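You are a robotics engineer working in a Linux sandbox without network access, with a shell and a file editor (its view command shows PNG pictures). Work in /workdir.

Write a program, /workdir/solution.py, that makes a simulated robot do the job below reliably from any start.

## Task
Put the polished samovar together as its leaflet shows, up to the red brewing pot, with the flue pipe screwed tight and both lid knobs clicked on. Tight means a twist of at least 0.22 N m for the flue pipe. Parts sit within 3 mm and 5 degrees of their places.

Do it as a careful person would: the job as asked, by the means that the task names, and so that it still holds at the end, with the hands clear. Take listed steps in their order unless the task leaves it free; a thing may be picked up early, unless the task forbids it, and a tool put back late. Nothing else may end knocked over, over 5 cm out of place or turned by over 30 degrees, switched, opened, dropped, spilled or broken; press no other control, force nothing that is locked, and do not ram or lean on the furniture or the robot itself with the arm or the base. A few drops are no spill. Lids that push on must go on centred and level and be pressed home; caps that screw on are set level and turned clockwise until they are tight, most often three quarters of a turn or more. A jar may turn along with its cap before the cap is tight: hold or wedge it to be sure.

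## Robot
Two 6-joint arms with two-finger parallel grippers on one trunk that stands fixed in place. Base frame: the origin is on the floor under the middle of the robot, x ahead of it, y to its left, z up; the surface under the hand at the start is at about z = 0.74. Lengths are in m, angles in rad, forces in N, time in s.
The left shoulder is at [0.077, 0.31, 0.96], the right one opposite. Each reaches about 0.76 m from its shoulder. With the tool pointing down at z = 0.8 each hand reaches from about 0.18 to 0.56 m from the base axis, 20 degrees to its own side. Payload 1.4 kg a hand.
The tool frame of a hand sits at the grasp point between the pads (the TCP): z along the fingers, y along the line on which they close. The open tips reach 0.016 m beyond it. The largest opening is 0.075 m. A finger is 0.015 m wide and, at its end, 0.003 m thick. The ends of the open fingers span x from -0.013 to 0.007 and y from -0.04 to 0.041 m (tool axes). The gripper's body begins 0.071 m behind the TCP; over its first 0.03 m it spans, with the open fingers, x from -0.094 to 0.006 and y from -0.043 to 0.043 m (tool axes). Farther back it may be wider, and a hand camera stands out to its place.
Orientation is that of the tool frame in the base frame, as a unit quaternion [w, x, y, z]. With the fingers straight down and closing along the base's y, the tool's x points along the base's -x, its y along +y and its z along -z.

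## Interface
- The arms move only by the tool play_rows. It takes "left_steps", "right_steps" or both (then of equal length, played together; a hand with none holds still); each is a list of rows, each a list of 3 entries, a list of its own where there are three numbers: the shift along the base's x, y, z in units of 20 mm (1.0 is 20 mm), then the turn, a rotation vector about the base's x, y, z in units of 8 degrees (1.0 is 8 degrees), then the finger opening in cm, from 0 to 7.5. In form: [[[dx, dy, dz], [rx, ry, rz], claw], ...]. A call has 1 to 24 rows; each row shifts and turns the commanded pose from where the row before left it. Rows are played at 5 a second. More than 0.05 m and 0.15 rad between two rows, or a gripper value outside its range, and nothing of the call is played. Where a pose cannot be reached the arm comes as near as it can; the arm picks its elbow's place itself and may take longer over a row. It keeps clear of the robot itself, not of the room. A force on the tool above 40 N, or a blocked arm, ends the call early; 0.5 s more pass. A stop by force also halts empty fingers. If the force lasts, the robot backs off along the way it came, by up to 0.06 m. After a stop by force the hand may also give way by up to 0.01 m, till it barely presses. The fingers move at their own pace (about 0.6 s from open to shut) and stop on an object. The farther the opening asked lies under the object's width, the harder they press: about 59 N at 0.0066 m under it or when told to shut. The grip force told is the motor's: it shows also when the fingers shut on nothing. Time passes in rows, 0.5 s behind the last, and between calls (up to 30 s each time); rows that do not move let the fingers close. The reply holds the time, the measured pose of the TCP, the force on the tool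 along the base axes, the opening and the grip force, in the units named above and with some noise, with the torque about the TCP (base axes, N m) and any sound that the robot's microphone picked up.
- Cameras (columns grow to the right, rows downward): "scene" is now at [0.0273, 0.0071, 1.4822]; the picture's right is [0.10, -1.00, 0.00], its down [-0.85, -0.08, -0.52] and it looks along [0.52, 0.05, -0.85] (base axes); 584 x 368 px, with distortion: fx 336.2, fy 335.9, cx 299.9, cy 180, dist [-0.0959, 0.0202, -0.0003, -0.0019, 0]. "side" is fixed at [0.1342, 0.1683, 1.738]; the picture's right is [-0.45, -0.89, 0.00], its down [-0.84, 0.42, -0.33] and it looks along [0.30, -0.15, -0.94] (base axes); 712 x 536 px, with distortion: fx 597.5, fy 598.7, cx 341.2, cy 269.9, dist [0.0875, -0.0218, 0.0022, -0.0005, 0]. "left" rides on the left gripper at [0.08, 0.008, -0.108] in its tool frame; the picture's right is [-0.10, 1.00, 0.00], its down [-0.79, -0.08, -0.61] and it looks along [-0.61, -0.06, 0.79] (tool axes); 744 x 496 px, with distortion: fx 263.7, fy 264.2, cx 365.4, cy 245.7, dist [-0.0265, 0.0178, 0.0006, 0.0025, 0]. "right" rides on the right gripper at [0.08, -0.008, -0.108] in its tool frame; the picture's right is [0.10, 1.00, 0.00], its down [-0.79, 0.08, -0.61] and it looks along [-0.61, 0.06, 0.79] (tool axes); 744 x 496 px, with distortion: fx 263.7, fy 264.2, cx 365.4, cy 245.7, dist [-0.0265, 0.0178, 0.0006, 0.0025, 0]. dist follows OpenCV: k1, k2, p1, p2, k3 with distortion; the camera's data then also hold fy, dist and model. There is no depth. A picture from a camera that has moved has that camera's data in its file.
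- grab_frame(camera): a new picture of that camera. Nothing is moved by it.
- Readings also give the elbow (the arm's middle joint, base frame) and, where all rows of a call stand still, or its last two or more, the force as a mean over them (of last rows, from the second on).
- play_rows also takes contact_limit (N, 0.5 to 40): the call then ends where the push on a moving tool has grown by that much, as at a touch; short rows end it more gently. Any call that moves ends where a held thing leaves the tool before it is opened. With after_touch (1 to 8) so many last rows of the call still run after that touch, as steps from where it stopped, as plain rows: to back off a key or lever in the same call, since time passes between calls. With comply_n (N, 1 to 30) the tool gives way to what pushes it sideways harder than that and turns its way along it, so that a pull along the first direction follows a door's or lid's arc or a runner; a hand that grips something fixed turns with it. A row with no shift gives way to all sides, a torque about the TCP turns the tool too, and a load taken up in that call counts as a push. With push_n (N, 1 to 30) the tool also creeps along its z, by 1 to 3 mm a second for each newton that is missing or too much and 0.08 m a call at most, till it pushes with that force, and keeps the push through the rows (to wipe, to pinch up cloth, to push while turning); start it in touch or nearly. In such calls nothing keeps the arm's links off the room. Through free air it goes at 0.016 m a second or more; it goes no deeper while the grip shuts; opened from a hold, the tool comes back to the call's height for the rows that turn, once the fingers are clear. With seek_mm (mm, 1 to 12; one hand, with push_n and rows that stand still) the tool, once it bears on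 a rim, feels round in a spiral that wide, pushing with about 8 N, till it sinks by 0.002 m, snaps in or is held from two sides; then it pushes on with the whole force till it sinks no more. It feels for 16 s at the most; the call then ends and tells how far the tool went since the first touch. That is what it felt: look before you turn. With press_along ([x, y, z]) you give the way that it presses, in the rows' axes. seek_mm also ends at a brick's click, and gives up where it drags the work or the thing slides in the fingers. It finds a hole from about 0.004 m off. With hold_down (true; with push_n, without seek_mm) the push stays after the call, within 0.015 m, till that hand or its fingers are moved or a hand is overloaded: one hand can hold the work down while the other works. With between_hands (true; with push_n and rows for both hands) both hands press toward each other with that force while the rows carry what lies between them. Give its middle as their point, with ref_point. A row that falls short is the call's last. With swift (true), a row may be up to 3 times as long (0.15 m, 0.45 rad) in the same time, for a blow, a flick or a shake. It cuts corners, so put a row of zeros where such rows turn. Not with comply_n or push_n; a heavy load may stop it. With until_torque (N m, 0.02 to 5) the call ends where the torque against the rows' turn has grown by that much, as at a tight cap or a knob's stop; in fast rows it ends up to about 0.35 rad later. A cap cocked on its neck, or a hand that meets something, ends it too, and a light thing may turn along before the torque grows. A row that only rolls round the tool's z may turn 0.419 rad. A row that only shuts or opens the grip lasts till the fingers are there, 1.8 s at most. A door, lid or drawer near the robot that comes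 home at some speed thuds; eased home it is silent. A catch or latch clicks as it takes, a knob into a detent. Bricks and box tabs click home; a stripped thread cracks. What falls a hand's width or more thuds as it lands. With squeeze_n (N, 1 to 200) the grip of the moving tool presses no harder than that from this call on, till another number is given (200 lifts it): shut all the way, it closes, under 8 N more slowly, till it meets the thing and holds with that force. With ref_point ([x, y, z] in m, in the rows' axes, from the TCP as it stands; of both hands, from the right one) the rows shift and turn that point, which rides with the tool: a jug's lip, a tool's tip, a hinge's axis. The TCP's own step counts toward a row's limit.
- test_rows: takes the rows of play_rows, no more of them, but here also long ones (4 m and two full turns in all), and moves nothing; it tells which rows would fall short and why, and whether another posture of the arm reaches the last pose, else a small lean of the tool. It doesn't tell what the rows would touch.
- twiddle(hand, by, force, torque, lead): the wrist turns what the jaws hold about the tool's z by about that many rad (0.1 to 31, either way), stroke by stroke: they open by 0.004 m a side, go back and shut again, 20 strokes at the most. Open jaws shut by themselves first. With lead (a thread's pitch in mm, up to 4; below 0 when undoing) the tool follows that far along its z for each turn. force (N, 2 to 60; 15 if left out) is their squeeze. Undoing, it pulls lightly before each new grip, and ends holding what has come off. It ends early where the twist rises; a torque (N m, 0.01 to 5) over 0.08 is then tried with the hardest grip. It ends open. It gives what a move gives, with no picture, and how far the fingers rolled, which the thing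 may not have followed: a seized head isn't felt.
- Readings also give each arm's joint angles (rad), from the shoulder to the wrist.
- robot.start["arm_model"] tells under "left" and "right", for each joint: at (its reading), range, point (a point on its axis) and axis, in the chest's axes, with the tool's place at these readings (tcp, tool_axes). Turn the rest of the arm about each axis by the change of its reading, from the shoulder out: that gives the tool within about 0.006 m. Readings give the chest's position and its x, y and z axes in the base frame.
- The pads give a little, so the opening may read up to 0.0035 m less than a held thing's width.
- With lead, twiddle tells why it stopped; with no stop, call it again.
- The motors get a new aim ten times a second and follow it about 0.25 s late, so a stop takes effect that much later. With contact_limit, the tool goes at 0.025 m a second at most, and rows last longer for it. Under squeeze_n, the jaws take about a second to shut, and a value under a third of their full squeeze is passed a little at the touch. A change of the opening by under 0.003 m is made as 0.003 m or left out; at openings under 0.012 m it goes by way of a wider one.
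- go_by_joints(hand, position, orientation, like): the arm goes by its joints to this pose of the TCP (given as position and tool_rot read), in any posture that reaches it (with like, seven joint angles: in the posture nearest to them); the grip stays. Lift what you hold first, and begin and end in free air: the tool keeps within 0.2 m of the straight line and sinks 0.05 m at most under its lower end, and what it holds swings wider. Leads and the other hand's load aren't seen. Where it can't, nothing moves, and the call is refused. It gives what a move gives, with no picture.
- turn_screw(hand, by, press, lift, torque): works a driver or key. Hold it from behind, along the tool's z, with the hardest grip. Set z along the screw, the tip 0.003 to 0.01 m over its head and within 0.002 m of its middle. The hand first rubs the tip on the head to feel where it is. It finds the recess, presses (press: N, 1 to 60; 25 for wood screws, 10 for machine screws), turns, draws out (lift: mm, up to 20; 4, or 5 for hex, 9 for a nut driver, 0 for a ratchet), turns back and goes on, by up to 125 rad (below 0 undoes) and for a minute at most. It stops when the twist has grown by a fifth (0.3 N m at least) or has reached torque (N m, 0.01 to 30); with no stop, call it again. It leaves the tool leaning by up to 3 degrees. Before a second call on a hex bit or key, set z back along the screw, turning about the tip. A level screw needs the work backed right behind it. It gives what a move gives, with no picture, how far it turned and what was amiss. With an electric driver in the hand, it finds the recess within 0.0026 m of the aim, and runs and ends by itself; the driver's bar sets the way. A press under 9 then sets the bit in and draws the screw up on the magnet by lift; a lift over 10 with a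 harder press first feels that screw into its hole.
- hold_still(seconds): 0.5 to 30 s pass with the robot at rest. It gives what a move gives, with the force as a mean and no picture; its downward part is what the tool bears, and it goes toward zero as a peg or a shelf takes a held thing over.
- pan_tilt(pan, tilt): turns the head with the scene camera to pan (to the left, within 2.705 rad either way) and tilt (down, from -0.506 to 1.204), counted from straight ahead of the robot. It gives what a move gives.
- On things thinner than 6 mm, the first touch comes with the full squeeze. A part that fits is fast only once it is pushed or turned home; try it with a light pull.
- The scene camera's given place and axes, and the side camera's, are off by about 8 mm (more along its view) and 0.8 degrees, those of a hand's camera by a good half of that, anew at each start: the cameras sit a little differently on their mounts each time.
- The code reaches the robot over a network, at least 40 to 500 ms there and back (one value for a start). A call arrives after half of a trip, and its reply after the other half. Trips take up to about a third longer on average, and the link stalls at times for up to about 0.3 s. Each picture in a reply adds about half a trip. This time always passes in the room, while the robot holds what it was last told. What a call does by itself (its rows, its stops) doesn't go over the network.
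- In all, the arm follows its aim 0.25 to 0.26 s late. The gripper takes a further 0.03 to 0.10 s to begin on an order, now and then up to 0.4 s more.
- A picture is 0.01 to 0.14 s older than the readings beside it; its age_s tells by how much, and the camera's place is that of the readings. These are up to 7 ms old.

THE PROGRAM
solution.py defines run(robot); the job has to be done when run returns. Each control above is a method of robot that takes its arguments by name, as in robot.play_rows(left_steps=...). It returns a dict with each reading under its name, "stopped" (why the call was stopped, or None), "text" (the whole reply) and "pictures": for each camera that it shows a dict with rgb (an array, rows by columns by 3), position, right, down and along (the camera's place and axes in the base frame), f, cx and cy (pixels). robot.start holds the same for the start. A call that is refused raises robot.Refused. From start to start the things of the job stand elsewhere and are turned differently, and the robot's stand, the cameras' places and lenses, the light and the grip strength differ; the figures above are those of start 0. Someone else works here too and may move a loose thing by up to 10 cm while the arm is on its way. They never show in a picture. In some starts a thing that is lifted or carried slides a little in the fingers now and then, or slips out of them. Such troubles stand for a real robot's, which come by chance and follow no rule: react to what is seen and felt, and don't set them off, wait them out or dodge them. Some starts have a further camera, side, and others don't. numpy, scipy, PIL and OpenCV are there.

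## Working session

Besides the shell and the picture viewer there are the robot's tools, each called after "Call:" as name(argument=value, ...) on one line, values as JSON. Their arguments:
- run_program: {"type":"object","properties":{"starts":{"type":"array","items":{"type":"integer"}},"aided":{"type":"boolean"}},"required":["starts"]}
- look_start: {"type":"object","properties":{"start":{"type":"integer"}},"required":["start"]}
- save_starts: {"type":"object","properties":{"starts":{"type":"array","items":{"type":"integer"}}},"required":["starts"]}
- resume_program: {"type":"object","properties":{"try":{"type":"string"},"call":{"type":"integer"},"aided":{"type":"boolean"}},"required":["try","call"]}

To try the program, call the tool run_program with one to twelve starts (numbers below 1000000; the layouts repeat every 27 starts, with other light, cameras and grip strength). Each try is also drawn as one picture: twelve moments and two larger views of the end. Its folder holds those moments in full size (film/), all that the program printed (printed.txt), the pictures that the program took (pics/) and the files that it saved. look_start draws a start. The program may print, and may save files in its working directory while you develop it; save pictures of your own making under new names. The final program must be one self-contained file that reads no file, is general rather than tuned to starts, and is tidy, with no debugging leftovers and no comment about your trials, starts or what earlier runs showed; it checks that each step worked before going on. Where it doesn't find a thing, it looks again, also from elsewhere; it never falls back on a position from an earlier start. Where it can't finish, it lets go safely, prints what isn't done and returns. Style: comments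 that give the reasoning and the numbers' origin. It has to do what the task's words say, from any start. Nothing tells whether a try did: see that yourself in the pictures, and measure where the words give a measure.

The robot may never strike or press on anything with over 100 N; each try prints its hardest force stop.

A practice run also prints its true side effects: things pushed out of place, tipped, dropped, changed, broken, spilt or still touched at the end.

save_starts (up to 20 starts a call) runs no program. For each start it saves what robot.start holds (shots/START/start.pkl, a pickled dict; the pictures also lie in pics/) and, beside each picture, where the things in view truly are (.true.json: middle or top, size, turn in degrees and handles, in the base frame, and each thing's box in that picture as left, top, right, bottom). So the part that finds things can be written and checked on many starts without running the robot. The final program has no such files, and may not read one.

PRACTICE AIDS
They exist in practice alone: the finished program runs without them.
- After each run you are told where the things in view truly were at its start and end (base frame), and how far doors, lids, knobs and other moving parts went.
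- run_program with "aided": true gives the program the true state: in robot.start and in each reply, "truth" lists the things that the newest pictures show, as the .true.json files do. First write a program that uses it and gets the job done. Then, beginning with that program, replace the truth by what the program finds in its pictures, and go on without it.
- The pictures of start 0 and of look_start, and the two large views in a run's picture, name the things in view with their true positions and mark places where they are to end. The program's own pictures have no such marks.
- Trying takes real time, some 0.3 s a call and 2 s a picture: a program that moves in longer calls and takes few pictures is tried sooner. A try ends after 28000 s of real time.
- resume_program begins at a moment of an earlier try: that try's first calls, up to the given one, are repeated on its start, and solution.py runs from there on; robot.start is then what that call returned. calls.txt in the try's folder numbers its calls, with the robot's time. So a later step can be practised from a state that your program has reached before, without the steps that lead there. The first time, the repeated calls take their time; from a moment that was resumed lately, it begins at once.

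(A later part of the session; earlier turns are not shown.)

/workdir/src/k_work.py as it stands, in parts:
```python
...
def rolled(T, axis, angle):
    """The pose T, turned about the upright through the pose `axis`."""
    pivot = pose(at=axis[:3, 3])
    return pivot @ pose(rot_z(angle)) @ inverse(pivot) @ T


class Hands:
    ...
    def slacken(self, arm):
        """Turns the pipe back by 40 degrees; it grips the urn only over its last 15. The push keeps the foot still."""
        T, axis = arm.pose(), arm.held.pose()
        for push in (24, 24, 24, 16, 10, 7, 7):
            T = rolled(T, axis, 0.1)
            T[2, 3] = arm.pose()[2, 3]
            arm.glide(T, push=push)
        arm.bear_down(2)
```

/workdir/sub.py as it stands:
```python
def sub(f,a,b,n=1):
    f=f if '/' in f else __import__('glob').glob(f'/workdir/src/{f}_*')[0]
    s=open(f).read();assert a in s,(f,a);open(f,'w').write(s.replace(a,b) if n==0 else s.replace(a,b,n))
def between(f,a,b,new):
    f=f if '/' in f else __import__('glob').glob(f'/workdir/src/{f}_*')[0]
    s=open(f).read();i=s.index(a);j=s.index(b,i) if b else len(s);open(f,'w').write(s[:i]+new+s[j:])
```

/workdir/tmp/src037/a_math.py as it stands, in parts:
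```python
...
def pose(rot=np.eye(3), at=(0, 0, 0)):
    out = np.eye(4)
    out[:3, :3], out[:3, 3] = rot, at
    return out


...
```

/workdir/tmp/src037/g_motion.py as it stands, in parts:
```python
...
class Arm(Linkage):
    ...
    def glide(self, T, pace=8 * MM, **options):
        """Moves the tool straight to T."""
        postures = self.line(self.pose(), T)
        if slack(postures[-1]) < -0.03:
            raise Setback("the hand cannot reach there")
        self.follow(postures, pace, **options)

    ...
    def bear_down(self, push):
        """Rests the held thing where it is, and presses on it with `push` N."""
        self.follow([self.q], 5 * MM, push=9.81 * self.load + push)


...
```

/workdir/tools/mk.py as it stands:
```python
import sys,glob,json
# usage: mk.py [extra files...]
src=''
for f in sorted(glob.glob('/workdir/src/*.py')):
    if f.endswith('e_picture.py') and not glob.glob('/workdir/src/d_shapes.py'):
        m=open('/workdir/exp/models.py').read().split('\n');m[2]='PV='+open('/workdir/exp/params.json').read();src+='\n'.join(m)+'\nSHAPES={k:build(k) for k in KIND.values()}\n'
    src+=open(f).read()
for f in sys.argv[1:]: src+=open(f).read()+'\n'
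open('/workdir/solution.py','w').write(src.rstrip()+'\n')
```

```bash
cd /workdir && cat src/m_job.py
```

```text
# ----------------------------------------------------------------------------
# The job
# ----------------------------------------------------------------------------

class Seat:
    """Where a part belongs (mm), in the frame of the part `on` that centres it. They meet `entry` mm above
    that, and the part stands `proud` till it is fastened."""

    def __init__(self, kind, on, at, entry, proud=0, rot=np.eye(3), grips=None):
        self.kind, self.on, self.rot, self.grips = kind, on, rot, grips
        self.at, self.entry, self.proud = np.array(at) * MM, entry * MM, proud * MM


SEATS = [  # in the leaflet's order
    Seat(RING, FOOT, (0, 0, 30), 10),
    Seat(URN, FOOT, (0, 0, 47), 18),
    Seat(PIPE, FOOT, (0, 0, 58), 14, proud=8, grips=[PIPE_END]),
    Seat(HANDLE, URN, (81, 0, 89.8), 11, rot=rot_x(np.pi / 2)),
    Seat(HANDLE, URN, (-81, 0, 89.8), 11, rot=rot_x(np.pi / 2)),
    Seat(KEY, URN, (0, -86, 27.2), 19),
    Seat(LID, PIPE, (0, 0, 95), 32),
    Seat(KNOB, LID, (44, 0, 13), 8.5, proud=1.5, grips=KNOB_SIDES),
    Seat(KNOB, LID, (-44, 0, 13), 8.5, proud=1.5, grips=KNOB_SIDES),
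    Seat(CROWN, PIPE, (0, 0, 121), 15),
    Seat(POT, CROWN, (0, 0, 22), 7),
    Seat(CAP, POT, (0, 0, 51), 7),
]


class Job(Survey):
    def __init__(self, robot):
        super().__init__(robot)
        self.loose = [thing for thing in self.world.things if thing.kind.kg]
        self.site = None
        self.ghost = []  # clouds of points where the samovar is going to stand
        self.urn_checks = 0

    def on_table(self, margin, nearest):
        """Spots that are `margin` inside the table's edges, and at least `nearest` ahead of the robot."""
        return GRID[np.all([GRID @ out < edge - margin for out, edge in self.world.table_edges], 0) & (GRID[..., 0] >= nearest)]

    def free_places(self, thing, rests):
        """Poses on the table, tilted by `rests`, in which `thing` has room: a list for each spot, the handiest first."""
        others = [other.skin() for other in self.world.things if other is not thing]
        taken = cKDTree(thinned(np.vstack(others + self.world.clutter + self.ghost)[:, :2], 5 * MM))
        lies = [thing.kind.on_table(pose(rot_x(rest * DEG))) for rest in rests]
        radius = max(length(apply(T, thing.shape.coarse_skin)[:, :2]).max() for T in lies)
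        grid = self.on_table(0.7 * radius + 15 * MM, 0.26)
        room = taken.query(grid)[0]
        # An arm works best about 0.33 m from its shoulder.
        reach = np.min([length(grid - shoulder(side)[:2]) for side in SIDES], 0)
        merit = np.where(room > 25 * MM, np.minimum(room, radius + 0.06) - 2 * np.square(reach - 0.33), -FAR)
        while merit.max() > -FAR:
            spot = np.r_[grid[merit.argmax()], 0]
            merit[length(grid - spot[:2]) < 0.05] = -FAR
            poses = [turned(pose(at=spot), steps) @ T for T in lies for steps in range(0, TURNS, 2)]
            yield [each for each in poses if taken.query(apply(each, thing.shape.coarse_skin)[:, :2])[0].min() > 14 * MM]

    def shift(self, thing, move):
        """Carries out a move that ends on the table."""
        self.pick(thing, move)
        self.lower(move.arm, lambda: move.goal)
        self.leave(move.arm)

    def stopover(self, planner, onward=lambda T: 0, as_it_is=False, above=0):
        """The best move to a free place, or to `above` m over one, counting the cost `onward(pose)` of going on from there."""
        thing, best, spots = planner.thing, Move(), 0
        picks, rests, tilt = planner.picks(), thing.kind.rests, angle_between(thing.pose()[:3, 2], EZ) / DEG
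        if abs(tilt - rests[0]) < 20 and thing.parent not in self.arms:
            rests = rests[:1]
        # What lies on its head is laid over as far as a hand can lean, and falls the rest of the way.
        rests = [tilt] if as_it_is else [rest if abs(tilt - rest) < 105 else tilt - 76 for rest in rests if rest < tilt + 105]
        for poses in self.free_places(thing, rests) if picks else ():
            for T in (shifted(each, above * EZ) for each in poses):
                move = planner.best(picks, [T] if T[2, 2] > 0.9 else thing.kind.alike(T))
                if move.cost < best.cost and (cost := move.cost + onward(move.goal)) < best.cost:
                    best = dataclasses.replace(move, cost=cost)
            spots += bool(best)
            if best.cost < picks[0].cost + 3 * spots:
                break
        return best

    def free_hands(self, but=None):
        for arm in self.arms:
            if arm.held and arm.held is not but:
                self.set_aside(arm.held)

    def holder_places(self):
        """The poses to which the holder may be slid: well within 5 cm and 30 degrees of where it was found."""
        middle = pose(at=self.the(HOLDER).middle())
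        return [shifted(middle, 36 * MM * way[:3, 0]) @ pose(rot_z(turn * DEG)) @ inverse(middle) @ self.the(HOLDER).pose()
                for way in spins(360, 30) for turn in (-18, 0, 18)]

    def slide_holder(self, thing):
        """Slides the holder, to bring `thing` on it within reach, or else to clear the way to `thing`."""
        holder, planner = self.the(HOLDER), Planner(thing, but=self.world.things)
        load = [each for each in holder.group() if each is not thing]
        others = [each for each in self.world.things if not each.rides_on(holder)]

        def start(T):
            return T @ thing.local if thing.parent is holder else thing.pose()

        def met(T):
            return [other for other in others if holder.shape.distance(apply(inverse(T), other.skin()), 12 * MM).min() < 12 * MM]

        def cost(T):
            moved = [apply(T @ inverse(holder.pose()), each.skin()) for each in load]
            return Planner(thing, but=[holder, *self.loose], also=moved).pick_cost(start(T)) + len(met(T))

        places = [T for T in self.holder_places if planner.picks(start(T))
                  and all(other in self.loose and other is not thing for other in met(T))]
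        if not places or cost(goal := min(places, key=cost)) == np.inf and thing in others:
            raise Setback(f"no hand can get at {thing}")
        for other in met(goal):
            self.set_aside(other, 1)
        move = self.prepare(holder, [goal])
        self.grasp(holder, move)
        move.arm.glide(goal @ inverse(holder.local), pace=3 * MM)
        self.leave(move.arm)

    def make_way(self, thing, depth):
        """Sets aside a part that keeps the hands from `thing`."""
        near = sorted((other for other in self.loose if other is not thing),
                      key=lambda other: length(other.middle() - thing.middle()))[:5]
        for group in (group for count in (1, 2) for group in itertools.combinations(near, count)):
            if depth < 2 and Planner(thing, but=group).picks():
                return self.set_aside(group[0], depth + 1)
        if depth or thing.kind is HOLDER:
            raise Setback(f"no hand can get at {thing}")
        self.slide_holder(thing)

    def set_aside(self, thing, depth=0):
        self.free_hands(but=thing)
        for _ in range(2):
            if not Planner(thing).picks():
                self.make_way(thing, depth)
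        planner = Planner(thing)
        move = (self.stopover(planner, Planner(thing, also=self.ghost).pick_cost) or self.stopover(planner, as_it_is=True)
                or self.stopover(planner, as_it_is=True, above=12 * MM))  # the fingertips may reach below a small part
        if not move:
            raise Setback(f"there is no room to set {thing} aside")
        self.shift(thing, move)

    def prepare(self, thing, goals, rise=HOVER, grips=None):
        """A move that takes `thing` to one of `goals`, with one of `grips`. If there is none, makes one
        possible: by setting the thing down elsewhere to grip it anew, or by clearing away what is in the way."""
        def direct(start=None):
            return planner.best(planner.picks(start, grips), goals, rise)

        self.free_hands(but=thing)
        for other in self.loose:
            if thing in self.loose and other is not thing and other.hangs_over(thing) and Planner(other).picks():
                self.set_aside(other, 1)
        for _ in range(4):
            planner = Planner(thing)
            if not planner.picks():
                self.make_way(thing, 0)
            elif move := direct():
                return move
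            elif thing not in self.loose:
                break
            elif move := self.stopover(planner, lambda T: direct(T).cost):
                self.shift(thing, move)
            else:
                self.set_aside(thing)
        raise Setback(f"no hand can take {thing} to its place")

    def choose_site(self):
        """The urn's pose over the table: with its tap to the robot, in reach of both arms, and where
        the fewest parts have to make way."""
        def in_the_way(site):
            outline = cKDTree(apply(site, URN.shape.coarse_skin)[:, :2])
            near = [thing for thing in self.loose if thing.kind not in (FOOT, RING, URN)
                    and outline.query(thing.middle()[:2])[0] < 40 * MM]
            return len({*near, *self.lying_on(site)})

        def nearer_shoulder(point):
            return min(map(shoulder, SIDES), key=lambda each: length(point - each))[:2]

        # The foot's pads lie 46 mm from its middle. To screw the pipe, a hand has to point straight
        # down at z = 0.93, which it can up to 0.42 m from its shoulder.
        spots = self.on_table(56 * MM, 0.32)
        reach = length(spots - nearer_shoulder(self.the(PIPE).middle() + 0.1 * EY))
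        costs = np.square((spots - [0.34, 0.03]) / [0.06, 0.07]).sum(1) + 300 * np.maximum(reach - 0.4, 0)
        facing = nearer_shoulder(self.the(HOLDER).middle())
        sites = [(costs[k], pose(rot_z(bearing(facing - spots[k]) + np.pi / 2), (*spots[k], TABLE_Z))) for k in costs.argsort()[:450:3]]
        return min(sites, key=lambda site: site[0] + in_the_way(site[1]))[1]

    def lying_on(self, site):
        return [thing for thing in self.loose if thing.kind is not FOOT
                and length(apply(thing.pose(), thing.shape.coarse_skin)[:, :2] - site[:2, 3]).min() < 74 * MM]

    def place_foot(self):
        foot, self.ghost = self.the(FOOT), []
        self.free_hands(but=foot)
        self.site = site = self.choose_site()
        self.ghost = [apply(site, kind.shape.skin + height * MM * EZ) for kind, height in ((URN, 47), (POT, 201))]
        for thing in self.lying_on(site):
            self.set_aside(thing)
        self.shift(foot, self.prepare(foot, FOOT.alike(site)))
        self.loose.remove(foot)

    def clear_round_site(self):
        """Sets aside the parts that the hands could hardly get at once the urn stands."""
        for thing in self.loose:
            if thing.kind is not URN and length(thing.middle() - self.the(FOOT).middle()) < 0.2:
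                now, later = (Planner(thing, but=self.loose, also=also).picks() for also in ((), self.ghost))
                if now and (len(later) < len(now) / 6 or later[0].cost > now[0].cost + 2):
                    self.set_aside(thing)

    def stand_ready(self, thing, seat):
        """Stands `thing` upright where a hand can take it to its seat with the grip that this needs."""
        def ready(start=None):
            return planner.best(planner.picks(start, seat.grips), thing.kind.alike(self.pose_of(seat)), seat.entry + 20 * MM)

        for _ in range(3):
            planner = Planner(thing)
            if ready():
                return
            good = (poses for poses in self.free_places(thing, [0]) if poses and ready(poses[0]))
            self.shift(thing, self.prepare(thing, sum(itertools.islice(good, 3), [])))
            self.examine(thing)
        raise Setback(f"{thing} does not stay upright")

    def pose_of(self, seat):
        """The urn is turned to suit the foot's six pads, and every later part to suit the urn."""
        yaw = bearing(self.the(URN).pose()[:, 0])
        if seat.kind in (RING, URN):
            yaw = bearing(self.site[:, 0])
            yaw += wrap(bearing(self.the(FOOT).pose()[:, 0]) - yaw, np.pi / 3)
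        at = apply(self.the(seat.on).pose(), seat.at)
        if seat.kind in (POT, CAP):  # half way back to the samovar's axis, or errors would add up along the stack
            at[:2] = (at + self.the(PIPE).middle())[:2] / 2
        return pose(rot_z(yaw) @ seat.rot, at)

    def nearest_fit(self, thing, seat):
        return min(thing.kind.alike(self.pose_of(seat)), key=lambda T: length(change_between(T, thing.pose())))

    def sits(self, thing, seat):
        """Whether it is well within the 3 mm and 5 degrees asked for."""
        off = change_between(self.nearest_fit(thing, seat), thing.pose())
        # These are centred and level once they are down, though a gleaming rim may make them look tilted.
        if thing.kind in (RING, CROWN, CAP) and off[2] < 0.4 * MM:
            return length(off[:3]) < 4.5 * MM
        turn = off[3:5] if thing.kind.fold == TURNS else off[3:]
        return length(off[:3]) < 2.4 * MM and length(turn) < 3.7 * DEG

    def bring(self, thing, seat):
        """Puts `thing` into its seat, and keeps hold of it."""
        kind, self.world.heard = thing.kind, ""
        if kind is URN:
            self.clear_round_site()
        if kind is PIPE:
            self.stand_ready(thing, seat)
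        turns = kind.alike(pose())
        if kind is KEY and not any(pick.grip in KEY_BOW for pick in Planner(thing, but=self.loose).picks()):
            turns = spins(360, 15)  # it has fallen over: it goes in at any angle, and is turned at the next attempt
        move = self.prepare(thing, self.pose_of(seat) @ turns, seat.entry + 20 * MM, seat.grips)
        turn = min(turns, key=lambda T: np.abs(self.pose_of(seat) @ T - move.goal).sum())
        self.pick(thing, move)
        self.lower(move.arm, lambda: self.pose_of(seat) @ turn, self.the(seat.on), seat.entry, seat.proud)
        thing.seat = seat

    def urn_askew(self):
        """By how much the urn is turned away from the foot's pads. These show only from low down."""
        foot, urn, seen_from = self.the(FOOT), self.the(URN), []
        poll = Poll(foot, spins(60, 5), seen=foot)
        for _ in range(3):
            if poll.lead < 5 and (arm := self.go_and_see(foot, foot.pose(), 90 * DEG, seen_from)):
                pictures = self.eyes.views([arm], but=[])
                self.world.attach(urn, None)  # so that the foot turns without it in the trials
                poll.count(pictures, to_beat=2.5)
                self.world.attach(urn, foot)
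        return wrap(bearing(urn.pose()[:, 0]) - bearing(foot.pose()[:, 0]), np.pi / 3)

    def square_urn(self):
        """The pipe may jolt the urn round as it comes to bear on it. Then the pipe is slackened and the urn turned back."""
        foot, urn, pipe = map(self.the, (FOOT, URN, PIPE))
        self.urn_checks += 1
        if self.urn_checks > 3 or abs(askew := self.urn_askew()) < 3.7 * DEG:
            return
        planner = Planner(urn)
        move = planner.best(planner.picks(), [rolled(urn.pose(), urn.pose(), -askew)])
        if not move or not (picks := Planner(pipe).picks(grips=[PIPE_END])):
            return print("No hand can turn the urn back in line with the foot's pads.")
        self.grasp(pipe, picks[0])
        self.slacken(picks[0].arm)
        self.leave(picks[0].arm, foot, fast=True)
        self.grasp(urn, move)
        arc = [rolled(move.arm.pose(), urn.pose(), angle) for angle in np.linspace(0, -askew, 6)[1:]]
        move.arm.follow([move.arm.posture(T) for T in arc], 2 * MM)
        self.leave(move.arm, foot)
        raise Setback("the urn had turned on the foot")

    def fit(self, seat):
        under = self.the(seat.on)
        thing = min((thing for thing in self.loose if thing.kind is seat.kind),
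                    key=lambda thing: (thing.parent not in self.arms, length(thing.middle() - self.pose_of(seat)[:3, 3])))
        if not thing.seat:
            self.bring(thing, seat)
        elif picks := Planner(thing).picks(grips=seat.grips):
            self.grasp(thing, picks[0])
        else:
            raise Setback(f"no hand can get at {thing} in its seat")
        arm, fast = thing.parent, thing.kind is PIPE
        if thing.kind is PIPE:
            self.screw_tight(arm, lambda: self.pose_of(seat), under)
            # The last turn may have taken the foot along, with the urn or without it.
            self.world.loosen(under, spread((6, 6, 0), 0))
            self.world.loosen(self.the(URN), spread(0, (0, 0, 8)))
            Poll(under, spins(115, 6, first=-66)).count([self.eyes.picture(each) for each in self.busy])
        if thing.kind is KNOB:
            fast = self.click_on(arm)
        self.leave(arm, under, fast)
        if not fast and not self.sits(thing, seat):
            thing.seat = None
            raise Setback(f"{thing} does not sit right")
        if thing.kind is PIPE:
            self.square_urn()
        # Now its seat tells its height and tilt better than the pictures do.
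        self.world.loosen(thing, spread(0.7, 1))
        self.world.insist(under, thing, self.nearest_fit(thing, seat),
                          spread((0.4 if fast else 1.5,) * 2 + (0.3,), (0.3, 0.3, 999)), pose(at=thing.middle()))
        self.loose.remove(thing)

    def look_in_seat(self, seat, picture, thing):
        """A part that is not on the table may have fallen into its seat."""
        if seat and not thing.found and thing.kind is seat.kind:
            under, before = self.the(seat.on), self.world.state()
            self.world.reset(thing, under, inverse(under.pose()) @ shifted(self.pose_of(seat), seat.proud / 2 * EZ), spread(3, 5))
            if not Poll(thing, thing.mix_ups()).count([picture]):
                return self.world.restore(before)
            thing.set_found(True)
            thing.seat = seat if seat.proud else None

    def back_off(self):
        """Gets the hand clear after a setback. It keeps what it carries, but lifts nothing that may be fastened."""
        for arm in self.busy[:1]:
            arm.balked.append(arm.pose())
            with contextlib.suppress(Setback):
                arm.send([arm.command])  # fingers that are empty now shut
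            if arm.has_dropped():
                arm.held.set_found(False)
                self.let_go(arm, None)
            elif arm.held and (arm.held.seat or arm.held.kind is HOLDER):
                self.let_go(arm, arm.held.seat and self.the(arm.held.seat.on))
            elif not arm.held and arm.grip:
                arm.set_opening(arm.grip.opening)
            with contextlib.suppress(Setback):
                self.park(self.other(arm))
            if arm.pose()[2, 3] < 1.03:
                self.get_clear(arm)

    def persist(self, seat=None):
        """Does one step of the leaflet, as often as it takes. The first step, without a seat, is the foot's."""
        for attempt in range(8):
            try:
                if attempt:
                    self.back_off()
                if attempt or seat:
                    self.eyes.glance()
                if self.missing():
                    self.find_all(functools.partial(self.look_in_seat, seat))
                for thing in sorted(self.loose, key=lambda thing: thing.middle()[1]):
                    if not thing.examined:
                        if thing.parent in self.arms:
                            self.set_aside(thing)
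                        self.examine(thing)
                return self.fit(seat) if seat else self.place_foot()
            except Setback as setback:
                print(f"Trying again: {setback}")
        raise Stuck("too many setbacks")

    def withdraw(self):
        """Sets down what is held, and parks the arms."""
        self.ghost = []
        for attempt in range(7):
            with contextlib.suppress(Setback):
                for arm in self.arms:
                    if arm.held and attempt > 3:  # it could not be carried to a free place
                        self.unload(arm)
                if attempt or self.loose:
                    self.back_off()
                self.free_hands()
                for arm in self.busy[::-1] + self.arms:
                    self.park(arm)
                return


def run(robot):
    job = Job(robot)
    try:
        for seat in [None, *SEATS]:
            job.persist(seat)
    except Exception as reason:  # whatever has gone wrong, the hands still have to let go safely
        print(f"Giving up: {reason}. Not fitted: {', '.join(map(str, job.loose))}.")
    job.withdraw()
```

```bash
cd /workdir && cat src/g_motion.py && cat exp/e10.py exp/e11.py tmp/x.py
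```

```text
# ----------------------------------------------------------------------------
# Moving an arm
# ----------------------------------------------------------------------------

class Setback(Exception):
    """A step has not worked; it may be tried again."""


class Arm(Linkage):
    # The joints are springs (N m / rad), and friction holds them this far (rad) behind their command.
    STIFFNESS = np.array([80, 80, 80, 10, 10, 10])
    FRICTION = np.array([0.007, 0.015, 0.008, 0.005, 0.005, 0.005])

    def __init__(self, robot, world, side):
        super().__init__(world, side, robot.start)
        world.arms.append(self)
        self.robot, self.reply = robot, robot.start
        self.command, self.sent = self.q, forward(side, self.q)
        self.lag = np.array([self.FRICTION, -self.FRICTION])  # as learnt, for each way of turning
        self.opening = 75 * MM
        self.held = self.grip = None
        self.balked = []  # the tool's poses at setbacks

    def mirrored(self, posture):
        """A posture of the left arm, as this arm takes it."""
        return posture * [SIDES[self.side], 1, 1, 1, SIDES[self.side], SIDES[self.side]]

    def take_in(self, reply):
        self.reply = reply
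        self.world.heard += str(reply.get("heard") or "")
        for arm in self.world.arms:
            arm.read(reply)

    def send(self, postures):
        """Commands these postures, one a row."""
        for first in range(0, len(postures), 24):
            rows = []
            for self.command in postures[first:first + 24]:
                # The robot rounds each row, so they are rounded here and the rest is carried on.
                T = forward(self.side, self.command)
                shift = (T - self.sent)[:3, 3].round(4)
                turn = vector_of(T[:3, :3] @ self.sent[:3, :3].T).round(3)
                self.sent = pose(rot_of(turn) @ self.sent[:3, :3], self.sent[:3, 3] + shift)
                rows.append([(shift / 0.02).tolist(), (turn / (8 * DEG)).tolist(),
                             float(np.clip(100 * self.opening, 0, 7.5))])
            try:
                self.take_in(self.robot.play_rows(**{self.side + "_steps": rows}))
                why = self.reply["stopped"] or "short by" in self.reply["text"] and f"the {self.side} hand falls short"
            except self.robot.Refused as refusal:
                why = str(refusal)
            if why:
                self.resume()
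                raise Setback(why)
            if self.has_dropped():
                raise Setback(f"{self.held} has slipped out")

    def has_dropped(self):
        """The fingers may have caught it again by its tip, but that hold would not last."""
        return self.held and self.width < 0.75 * self.grip.width - 2 * MM

    def resume(self):
        """Rows are relative, so after a stop the command is made a known pose again."""
        self.command = self.q + self.yield_to(self.q)
        self.sent = forward(self.side, self.command)
        x, y, z, w = Rotation.from_matrix(self.sent[:3, :3]).as_quat().tolist()
        try:
            self.take_in(self.robot.go_by_joints(
                hand=self.side, position=self.sent[:3, 3].tolist(), orientation=[w, x, y, z],
                like=self.reply[self.side + "_joint angles"]))
        except self.robot.Refused:
            pass  # the stop has left the command near the tool, and the lag that is learnt takes up the rest

    def yield_to(self, q, push=0.0):
        """How far the joints give way under the load, and when it is pressed down with `push` N."""
        frames = self.frames_at(q)
        up, wrench = frames[-1][2, :3], np.zeros(6)
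        if self.held:
            for force, spot in ((9.81 * self.load, self.held.shape.centre), (-push, np.zeros(3))):
                wrench += force * np.r_[up, np.cross(apply(self.held.local, spot), up)]
        return jacobian(frames).T @ wrench / self.STIFFNESS

    def follow(self, postures, pace, push=0.0, learn=False):
        """Goes through the postures at `pace` m a row, leading each joint by its friction."""
        way = np.vstack([self.q, postures])
        turning = np.clip(np.diff(way, axis=0) / 1.5e-3, -1, 1)
        aims = [q + self.yield_to(q, push) + self.lag[0] * (1 + t) / 2 + self.lag[1] * (1 - t) / 2
                for q, t in zip(way[1:], turning)]
        aims = np.clip(aims, JOINT_LOW - [0, 0, 0.1, 0, 0, 0], JOINT_HIGH)
        self.send(paced(self.side, np.vstack([self.command, aims]), pace))
        if learn:
            self.lag += 0.5 * np.clip(way[-1] - self.q, -0.015, 0.015) * [turning[-1] == 1, turning[-1] == -1]
            self.lag = np.clip(self.lag, -0.04, 0.04)

    def line(self, A, B):
        """Postures along the straight way of the tool from A to B."""
        shift, turn = (B - A)[:3, 3], vector_of(B[:3, :3] @ A[:3, :3].T)
        shares = np.linspace(0, 1, int(max(length(shift) / 0.015, length(turn) / 0.1)) + 2)[1:]
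        return [self.posture(pose(rot_of(s * turn) @ A[:3, :3], A[:3, 3] + s * shift)) for s in shares]

    def glide(self, T, pace=8 * MM, **options):
        """Moves the tool straight to T."""
        postures = self.line(self.pose(), T)
        if slack(postures[-1]) < -0.03:
            raise Setback("the hand cannot reach there")
        self.follow(postures, pace, **options)

    def settle(self, T, within):
        """Moves the tool straight to T in free air, and again till it is there, asking a little less each time."""
        spot, lag = self.held.local[:, 3] if self.held else [0, 0, 0, 1], self.lag.copy()
        for tolerance in within + np.array([0, 0, 0.2, 0.5, 0.8, 1.1, 1.5, 2, 2, 2, 2]) * MM:
            self.glide(T, learn=True)
            if length((T - self.pose()) @ spot * [1, 1, 0.35, 0]) < tolerance:
                return
        self.lag = lag  # a hand that is blocked learns nothing about friction
        raise Setback(f"the {self.side} hand does not get to its place")

    def set_opening(self, opening, step=75 * MM):
        """Moves the fingers, by `step` at a time."""
        for self.opening in np.linspace(self.opening, opening, int(abs(opening - self.opening) / step) + 2)[1:]:
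            self.send([self.command])

    def bear_down(self, push):
        """Rests the held thing where it is, and presses on it with `push` N."""
        self.follow([self.q], 5 * MM, push=9.81 * self.load + push)


def refined(postures, step):
    return np.vstack([postures[:1]] + [np.linspace(a, b, int(np.abs(b - a).max() / step) + 2)[1:]
                                       for a, b in zip(postures, postures[1:])])


def paced(side, postures, pace):
    """One posture a row, along straight lines in joint space."""
    fine = refined(postures, 0.04)
    tools = [forward(side, q) for q in fine]
    steps = np.array([change_between(A, B) for A, B in zip(tools, tools[1:])])
    rows = np.r_[0, np.maximum(length(steps[:, :3]) / pace, length(steps[:, 3:]) / 0.105).cumsum()]
    # Start and stop gently; the fastest row is then 1.3 times the mean, still under 0.15 rad.
    share = np.linspace(0, 1, int(rows[-1]) + 2)[1:]
    marks = rows[-1] * (share - 0.3 * np.sin(2 * np.pi * share) / (2 * np.pi))
    return np.column_stack([np.interp(marks, rows, joint) for joint in fine.T])


# experiment: seat the urn askew on purpose, and stop after the pipe
LAST=3
_pose_of=Job.pose_of
def pose_of(h,seat):
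    T=_pose_of(h,seat)
    if seat.kind is URN:
        k=int(abs(D['robot'].start['left_position'][0])*1e4+abs(D['robot'].start['right_position'][1])*1e4)%6
        T=T@pose(rot_z([-26,7,-12,18,-6,28][k]*DEG))
    return T
Job.pose_of=pose_of
def verdict(robot):
    robot.grab_frame(camera='scene');return yaws_now()
# experiment: undo the gripped pipe with given pushes; STATE, SIDE, PLAN come from tmp/x.py
def run(robot):
    robot=Spy(robot)
    try:
        h=load_state(STATE)
        for a in h.arms: a.reply=robot.start;a.read(robot.start);a.read(robot.start)
        arm=[a for a in h.arms if a.side==SIDE][0];pipe=h.the(PIPE)
        arm.grip,arm.held,arm.load,arm.opening=PIPE_END,pipe,PIPE.kg,0
        pipe.parent,pipe.local=arm,inverse(PIPE_END.tools[0]);arm.resume()
        def tell(tag):
            robot.grab_frame(camera=SIDE);u={t['name']:t for t in D['truth']};F,U,P=(u[k] for k in('samovar foot','samovar urn','flue pipe'))
            return '%s:%+.2f f%d u%d p%d'%(tag,arm.reply[SIDE+'_moment'][2],F['yaw'],U['yaw'],(P['yaw']-F['yaw'])%360)
        out=[tell('start')];T,axis=arm.pose(),pipe.pose()
        for step,push in PLAN:
            T=rolled(T,axis,step);T[2,3]=arm.pose()[2,3];arm.glide(T,push=push);out.append(tell('%.2f/%d'%(step,push)))
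        _print(' | '.join(out))
    except Exception:
        import traceback;_print(traceback.format_exc()[-700:])
STATE='/workdir/runs/049_start22/state_3pipe.pkl';SIDE='left'
PLAN=[(0,15)]+[(.1,15)]*5+[(0,20)]+[(.1,20)]*3+[(0,30)]+[(.1,30)]*3
```

```bash
cd /workdir && export OMP_NUM_THREADS=1 && python - <<'E'
from sub import *
sub('k','''        """Turns the pipe back by 40 degrees; it grips the urn only over its last 15. The push keeps the foot still."""
        T, axis = arm.pose(), arm.held.pose()
        for push in (24, 24, 24, 16, 10, 7, 7):
            T = rolled(T, axis, 0.1)
            T[2, 3] = arm.pose()[2, 3]
            arm.glide(T, push=push)
        arm.bear_down(2)
''','''        """Turns the pipe back by 40 degrees; it grips the urn only over its last 15. The push keeps the foot
        still; a harder one would make the fingers slide down the pipe."""
        T, axis = arm.pose(), arm.held.pose()
        for angle in (0, *[0.1] * 7):
            T = rolled(T, axis, angle)
            T[2, 3] = arm.pose()[2, 3]
            arm.glide(T, push=15)
        arm.bear_down(2)
''')
E
ls runs | tail -20; sed -n 495,515p runs/049_start4/calls.txt | cut -c1-200; ls runs/049_start4 runs/049_start22; cat tools/lg.sh; cat exp/e3.py
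```

```text
045_start134
045_start135
045_start136
045_start137
045_start138
045_start139
045_start140
046_start138
047_start3
048_start131
048_start136
048_start138
048_start139
049_start13
049_start19
049_start22
049_start4
049_start6
049_start9
050_start22
495 736.2 s play_rows
496 741.6 s play_rows
497 744.0 s play_rows
498 744.1 s grab_frame
499 745.2 s play_rows
500 745.3 s grab_frame
501 747.0 s play_rows
502 748.0 s play_rows
503 748.8 s play_rows
504 749.8 s play_rows
505 751.0 s play_rows
506 752.2 s play_rows
507 754.4 s play_rows
508 755.4 s play_rows
509 756.4 s play_rows
510 757.5 s play_rows
511 758.7 s play_rows
512 759.8 s play_rows
513 760.6 s play_rows
514 761.6 s play_rows
515 762.6 s play_rows
runs/049_start22:
calls.txt
film
film.png
log.txt
pics
printed.txt
snaps.pkl
solution.py
state_0foot.pkl
state_0surveyed.pkl
state_1ring.pkl
state_2urn.pkl
state_3pipe.pkl

runs/049_start4:
calls.txt
film
film.png
log.txt
pics
printed.txt
snaps.pkl
solution.py
state_0foot.pkl
state_0surveyed.pkl
state_1ring.pkl
state_2urn.pkl
state_3pipe.pkl
#!/bin/bash
# lg.sh RUN START from to [width] [grep -v pattern]
awk -v a=$3 -v b=$4 '{n=substr($1,2)+0} n>=a&&n<=b' /workdir/runs/$(printf %03d $((10#$1)))_start$2/log.txt | grep -vE "${6:-^$}" | sed -E 's/ +/ /g; s/^\[([0-9]+) [0-9]+s\]/\1/' | cut -c1-${5:-170}
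RESUME=None
LAST=99
def log_move(s,t,m): log('MOVE',nm(t),m.arm.side,'cost %.1f'%m.cost,'tilt %.0f'%(angle_between(m.tool[:3,2],-EZ)/DEG),'w %.0f'%(m.grip.width*1e3),'from',t.middle()[:2]*1e3,'to',m.goal[:3,3]*1e3);D.setdefault('moves',[]).append(f'{nm(t)}:{m.arm.side[0]}{m.cost:.0f}')
hook(Hands,'pick',before=log_move);hook(Hands,'grasp',before=lambda s,t,m:t.kind is HOLDER and log_move(s,t,m))
hook(Search,'room_heading',lambda r,s,a:log('HEADING %.1f leaflet %.1f'%(r/DEG,a/DEG)));hook(Survey,'find_all',lambda r,h,*a:log('TRUNK',change_between(pose(),h.world.trunk.pose())/U))
hook(Arm,'bear_down',lambda r,a,p:log('  bear',p,'z %.1f'%(a.held.pose()[2,3]*1e3),a.reply[a.side+'_force']))
hook(Job,'nearest_fit',lambda T,h,t,seat:log('SITS',nm(t),change_between(T,t.pose())/U))
_vp=viewpoint
def viewpoint(arms,thing,T,slant,unlike=(),*a,**k):
    t0=time.process_time();arm,tool=_vp(arms,thing,T,slant,unlike,*a,**k);m=apply(T,thing.shape.centre)
    if arm: v=(tool@arm.mount)[:3,3]-m;log('VIEW',nm(thing),arm.side,'d %.2f el %.0f'%(length(v),90-angle_between(v,EZ)/DEG),'apart',[round(angle_between(v,p-m)/DEG) for p in unlike],'cpu %.1f'%(time.process_time()-t0))
    else: log('VIEW',nm(thing),'NONE cpu %.1f'%(time.process_time()-t0))
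    return arm,tool
def print(*a): log('PRINT',*a);D.setdefault('said',[]).append(f"{D['call']}:"+' '.join(a).replace('Trying again: ','')[:44])
def verdict(robot):
    robot.grab_frame(camera='scene');T={}
    for u in D['truth']: T.setdefault(KIND.get(u['name']),[]).append(u)
    if 'urn' not in T: return ''
    u=T['urn'][0];R=rot_z(u['yaw']*DEG);o=np.array(T['foot'][0]['centre']);o[2]=0;out='';worst=0
    for k,at,fold in[('ring',(0,0,782),0),('urn',(0,-28.7,843),1),('pipe',(0,0,866),0),('key',(0,-86,841),2),('handle',(81,0,877),0),('handle',(-81,0,877),0),('lid',(0,0,906),2),('knob',(44,0,916),0),('knob',(-44,0,916),0),('crown',(0,0,933),0),('pot',(0,0,970),1),('cap',(0,0,1006),0),('foot',(0,0,776),6)]:
        e,v=min(((R.T@(v['centre']-o)*1e3-at,v) for v in T[k]),key=lambda x:length(x[0]));a=wrap(v['yaw']-u['yaw'],360/fold) if fold else 0
        log('END',k,e,'yaw %.0f tilt'%a,v['tilt']);worst=max(worst,length(e))
        if length(e)>2.5 or abs(a)>3.5 or v['tilt']>3 and k!='handle': out+=f' {k}:{length(e):.1f}mm,{a:.0f}d,t{v["tilt"]}'
    return 'OK %.1f'%worst if not out else 'CHECK'+out[:150]
_persist=Job.persist
def persist(h,seat=None):
    i=SEATS.index(seat)+1 if seat else 0
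    if i>LAST or i<D.get('first',0): return
    save_state(h,f'{i}{SHORT[id(seat.kind.shape)] if seat else "foot"}');_persist(h,seat)
Job.persist=persist
hook(Job,'place_foot',before=lambda h:h.site is None and save_state(h,'0surveyed'))
_run=run
def run(robot):
    robot=Spy(robot)
    try:
        if RESUME:
            import re;h=load_state(RESUME);Job.__init__=lambda s,r:s.__dict__.update(h.__dict__);D['first']=int(re.search(r'state_(\d+)',RESUME)[1])
            for a in h.arms: a.reply=robot.start
        _run(robot);v=verdict(robot);log('VERDICT',v,D.get('said'));_print(v,'cpu %.0f'%time.process_time(),D.get('said',[])[:6])
    except Exception:
        import traceback;log(traceback.format_exc());_print(traceback.format_exc()[-500:])
_persist2=Job.persist
def persist(h,seat=None):
    try: _persist2(h,seat)
    except Exception:
        import traceback;log(traceback.format_exc());raise
Job.persist=persist
def yaws_now():
    u={t['name']:t for t in D['truth']}
    return 'urn-foot %.0f pipe %.0f'%(wrap(u['samovar urn']['yaw']-u['samovar foot']['yaw'],60),u['flue pipe']['yaw']-u['samovar foot']['yaw']) if 'samovar urn' in u and 'samovar foot' in u and 'flue pipe' in u else '?'
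hook(Job,'urn_askew',lambda r,h:(log('ASKEW %.1f true'%(r/DEG),yaws_now()),D.setdefault('said',[]).append('askew %.1f/%s'%(r/DEG,yaws_now().split()[1:2]))))
hook(Hands,'slacken',lambda r,h,a:log('SLACKENED'))
```

```bash
cd /workdir && export OMP_NUM_THREADS=1 && python tools/mk.py exp/dev.py exp/e3.py exp/e10.py && wc -l solution.py
```

```text
2834 solution.py
```

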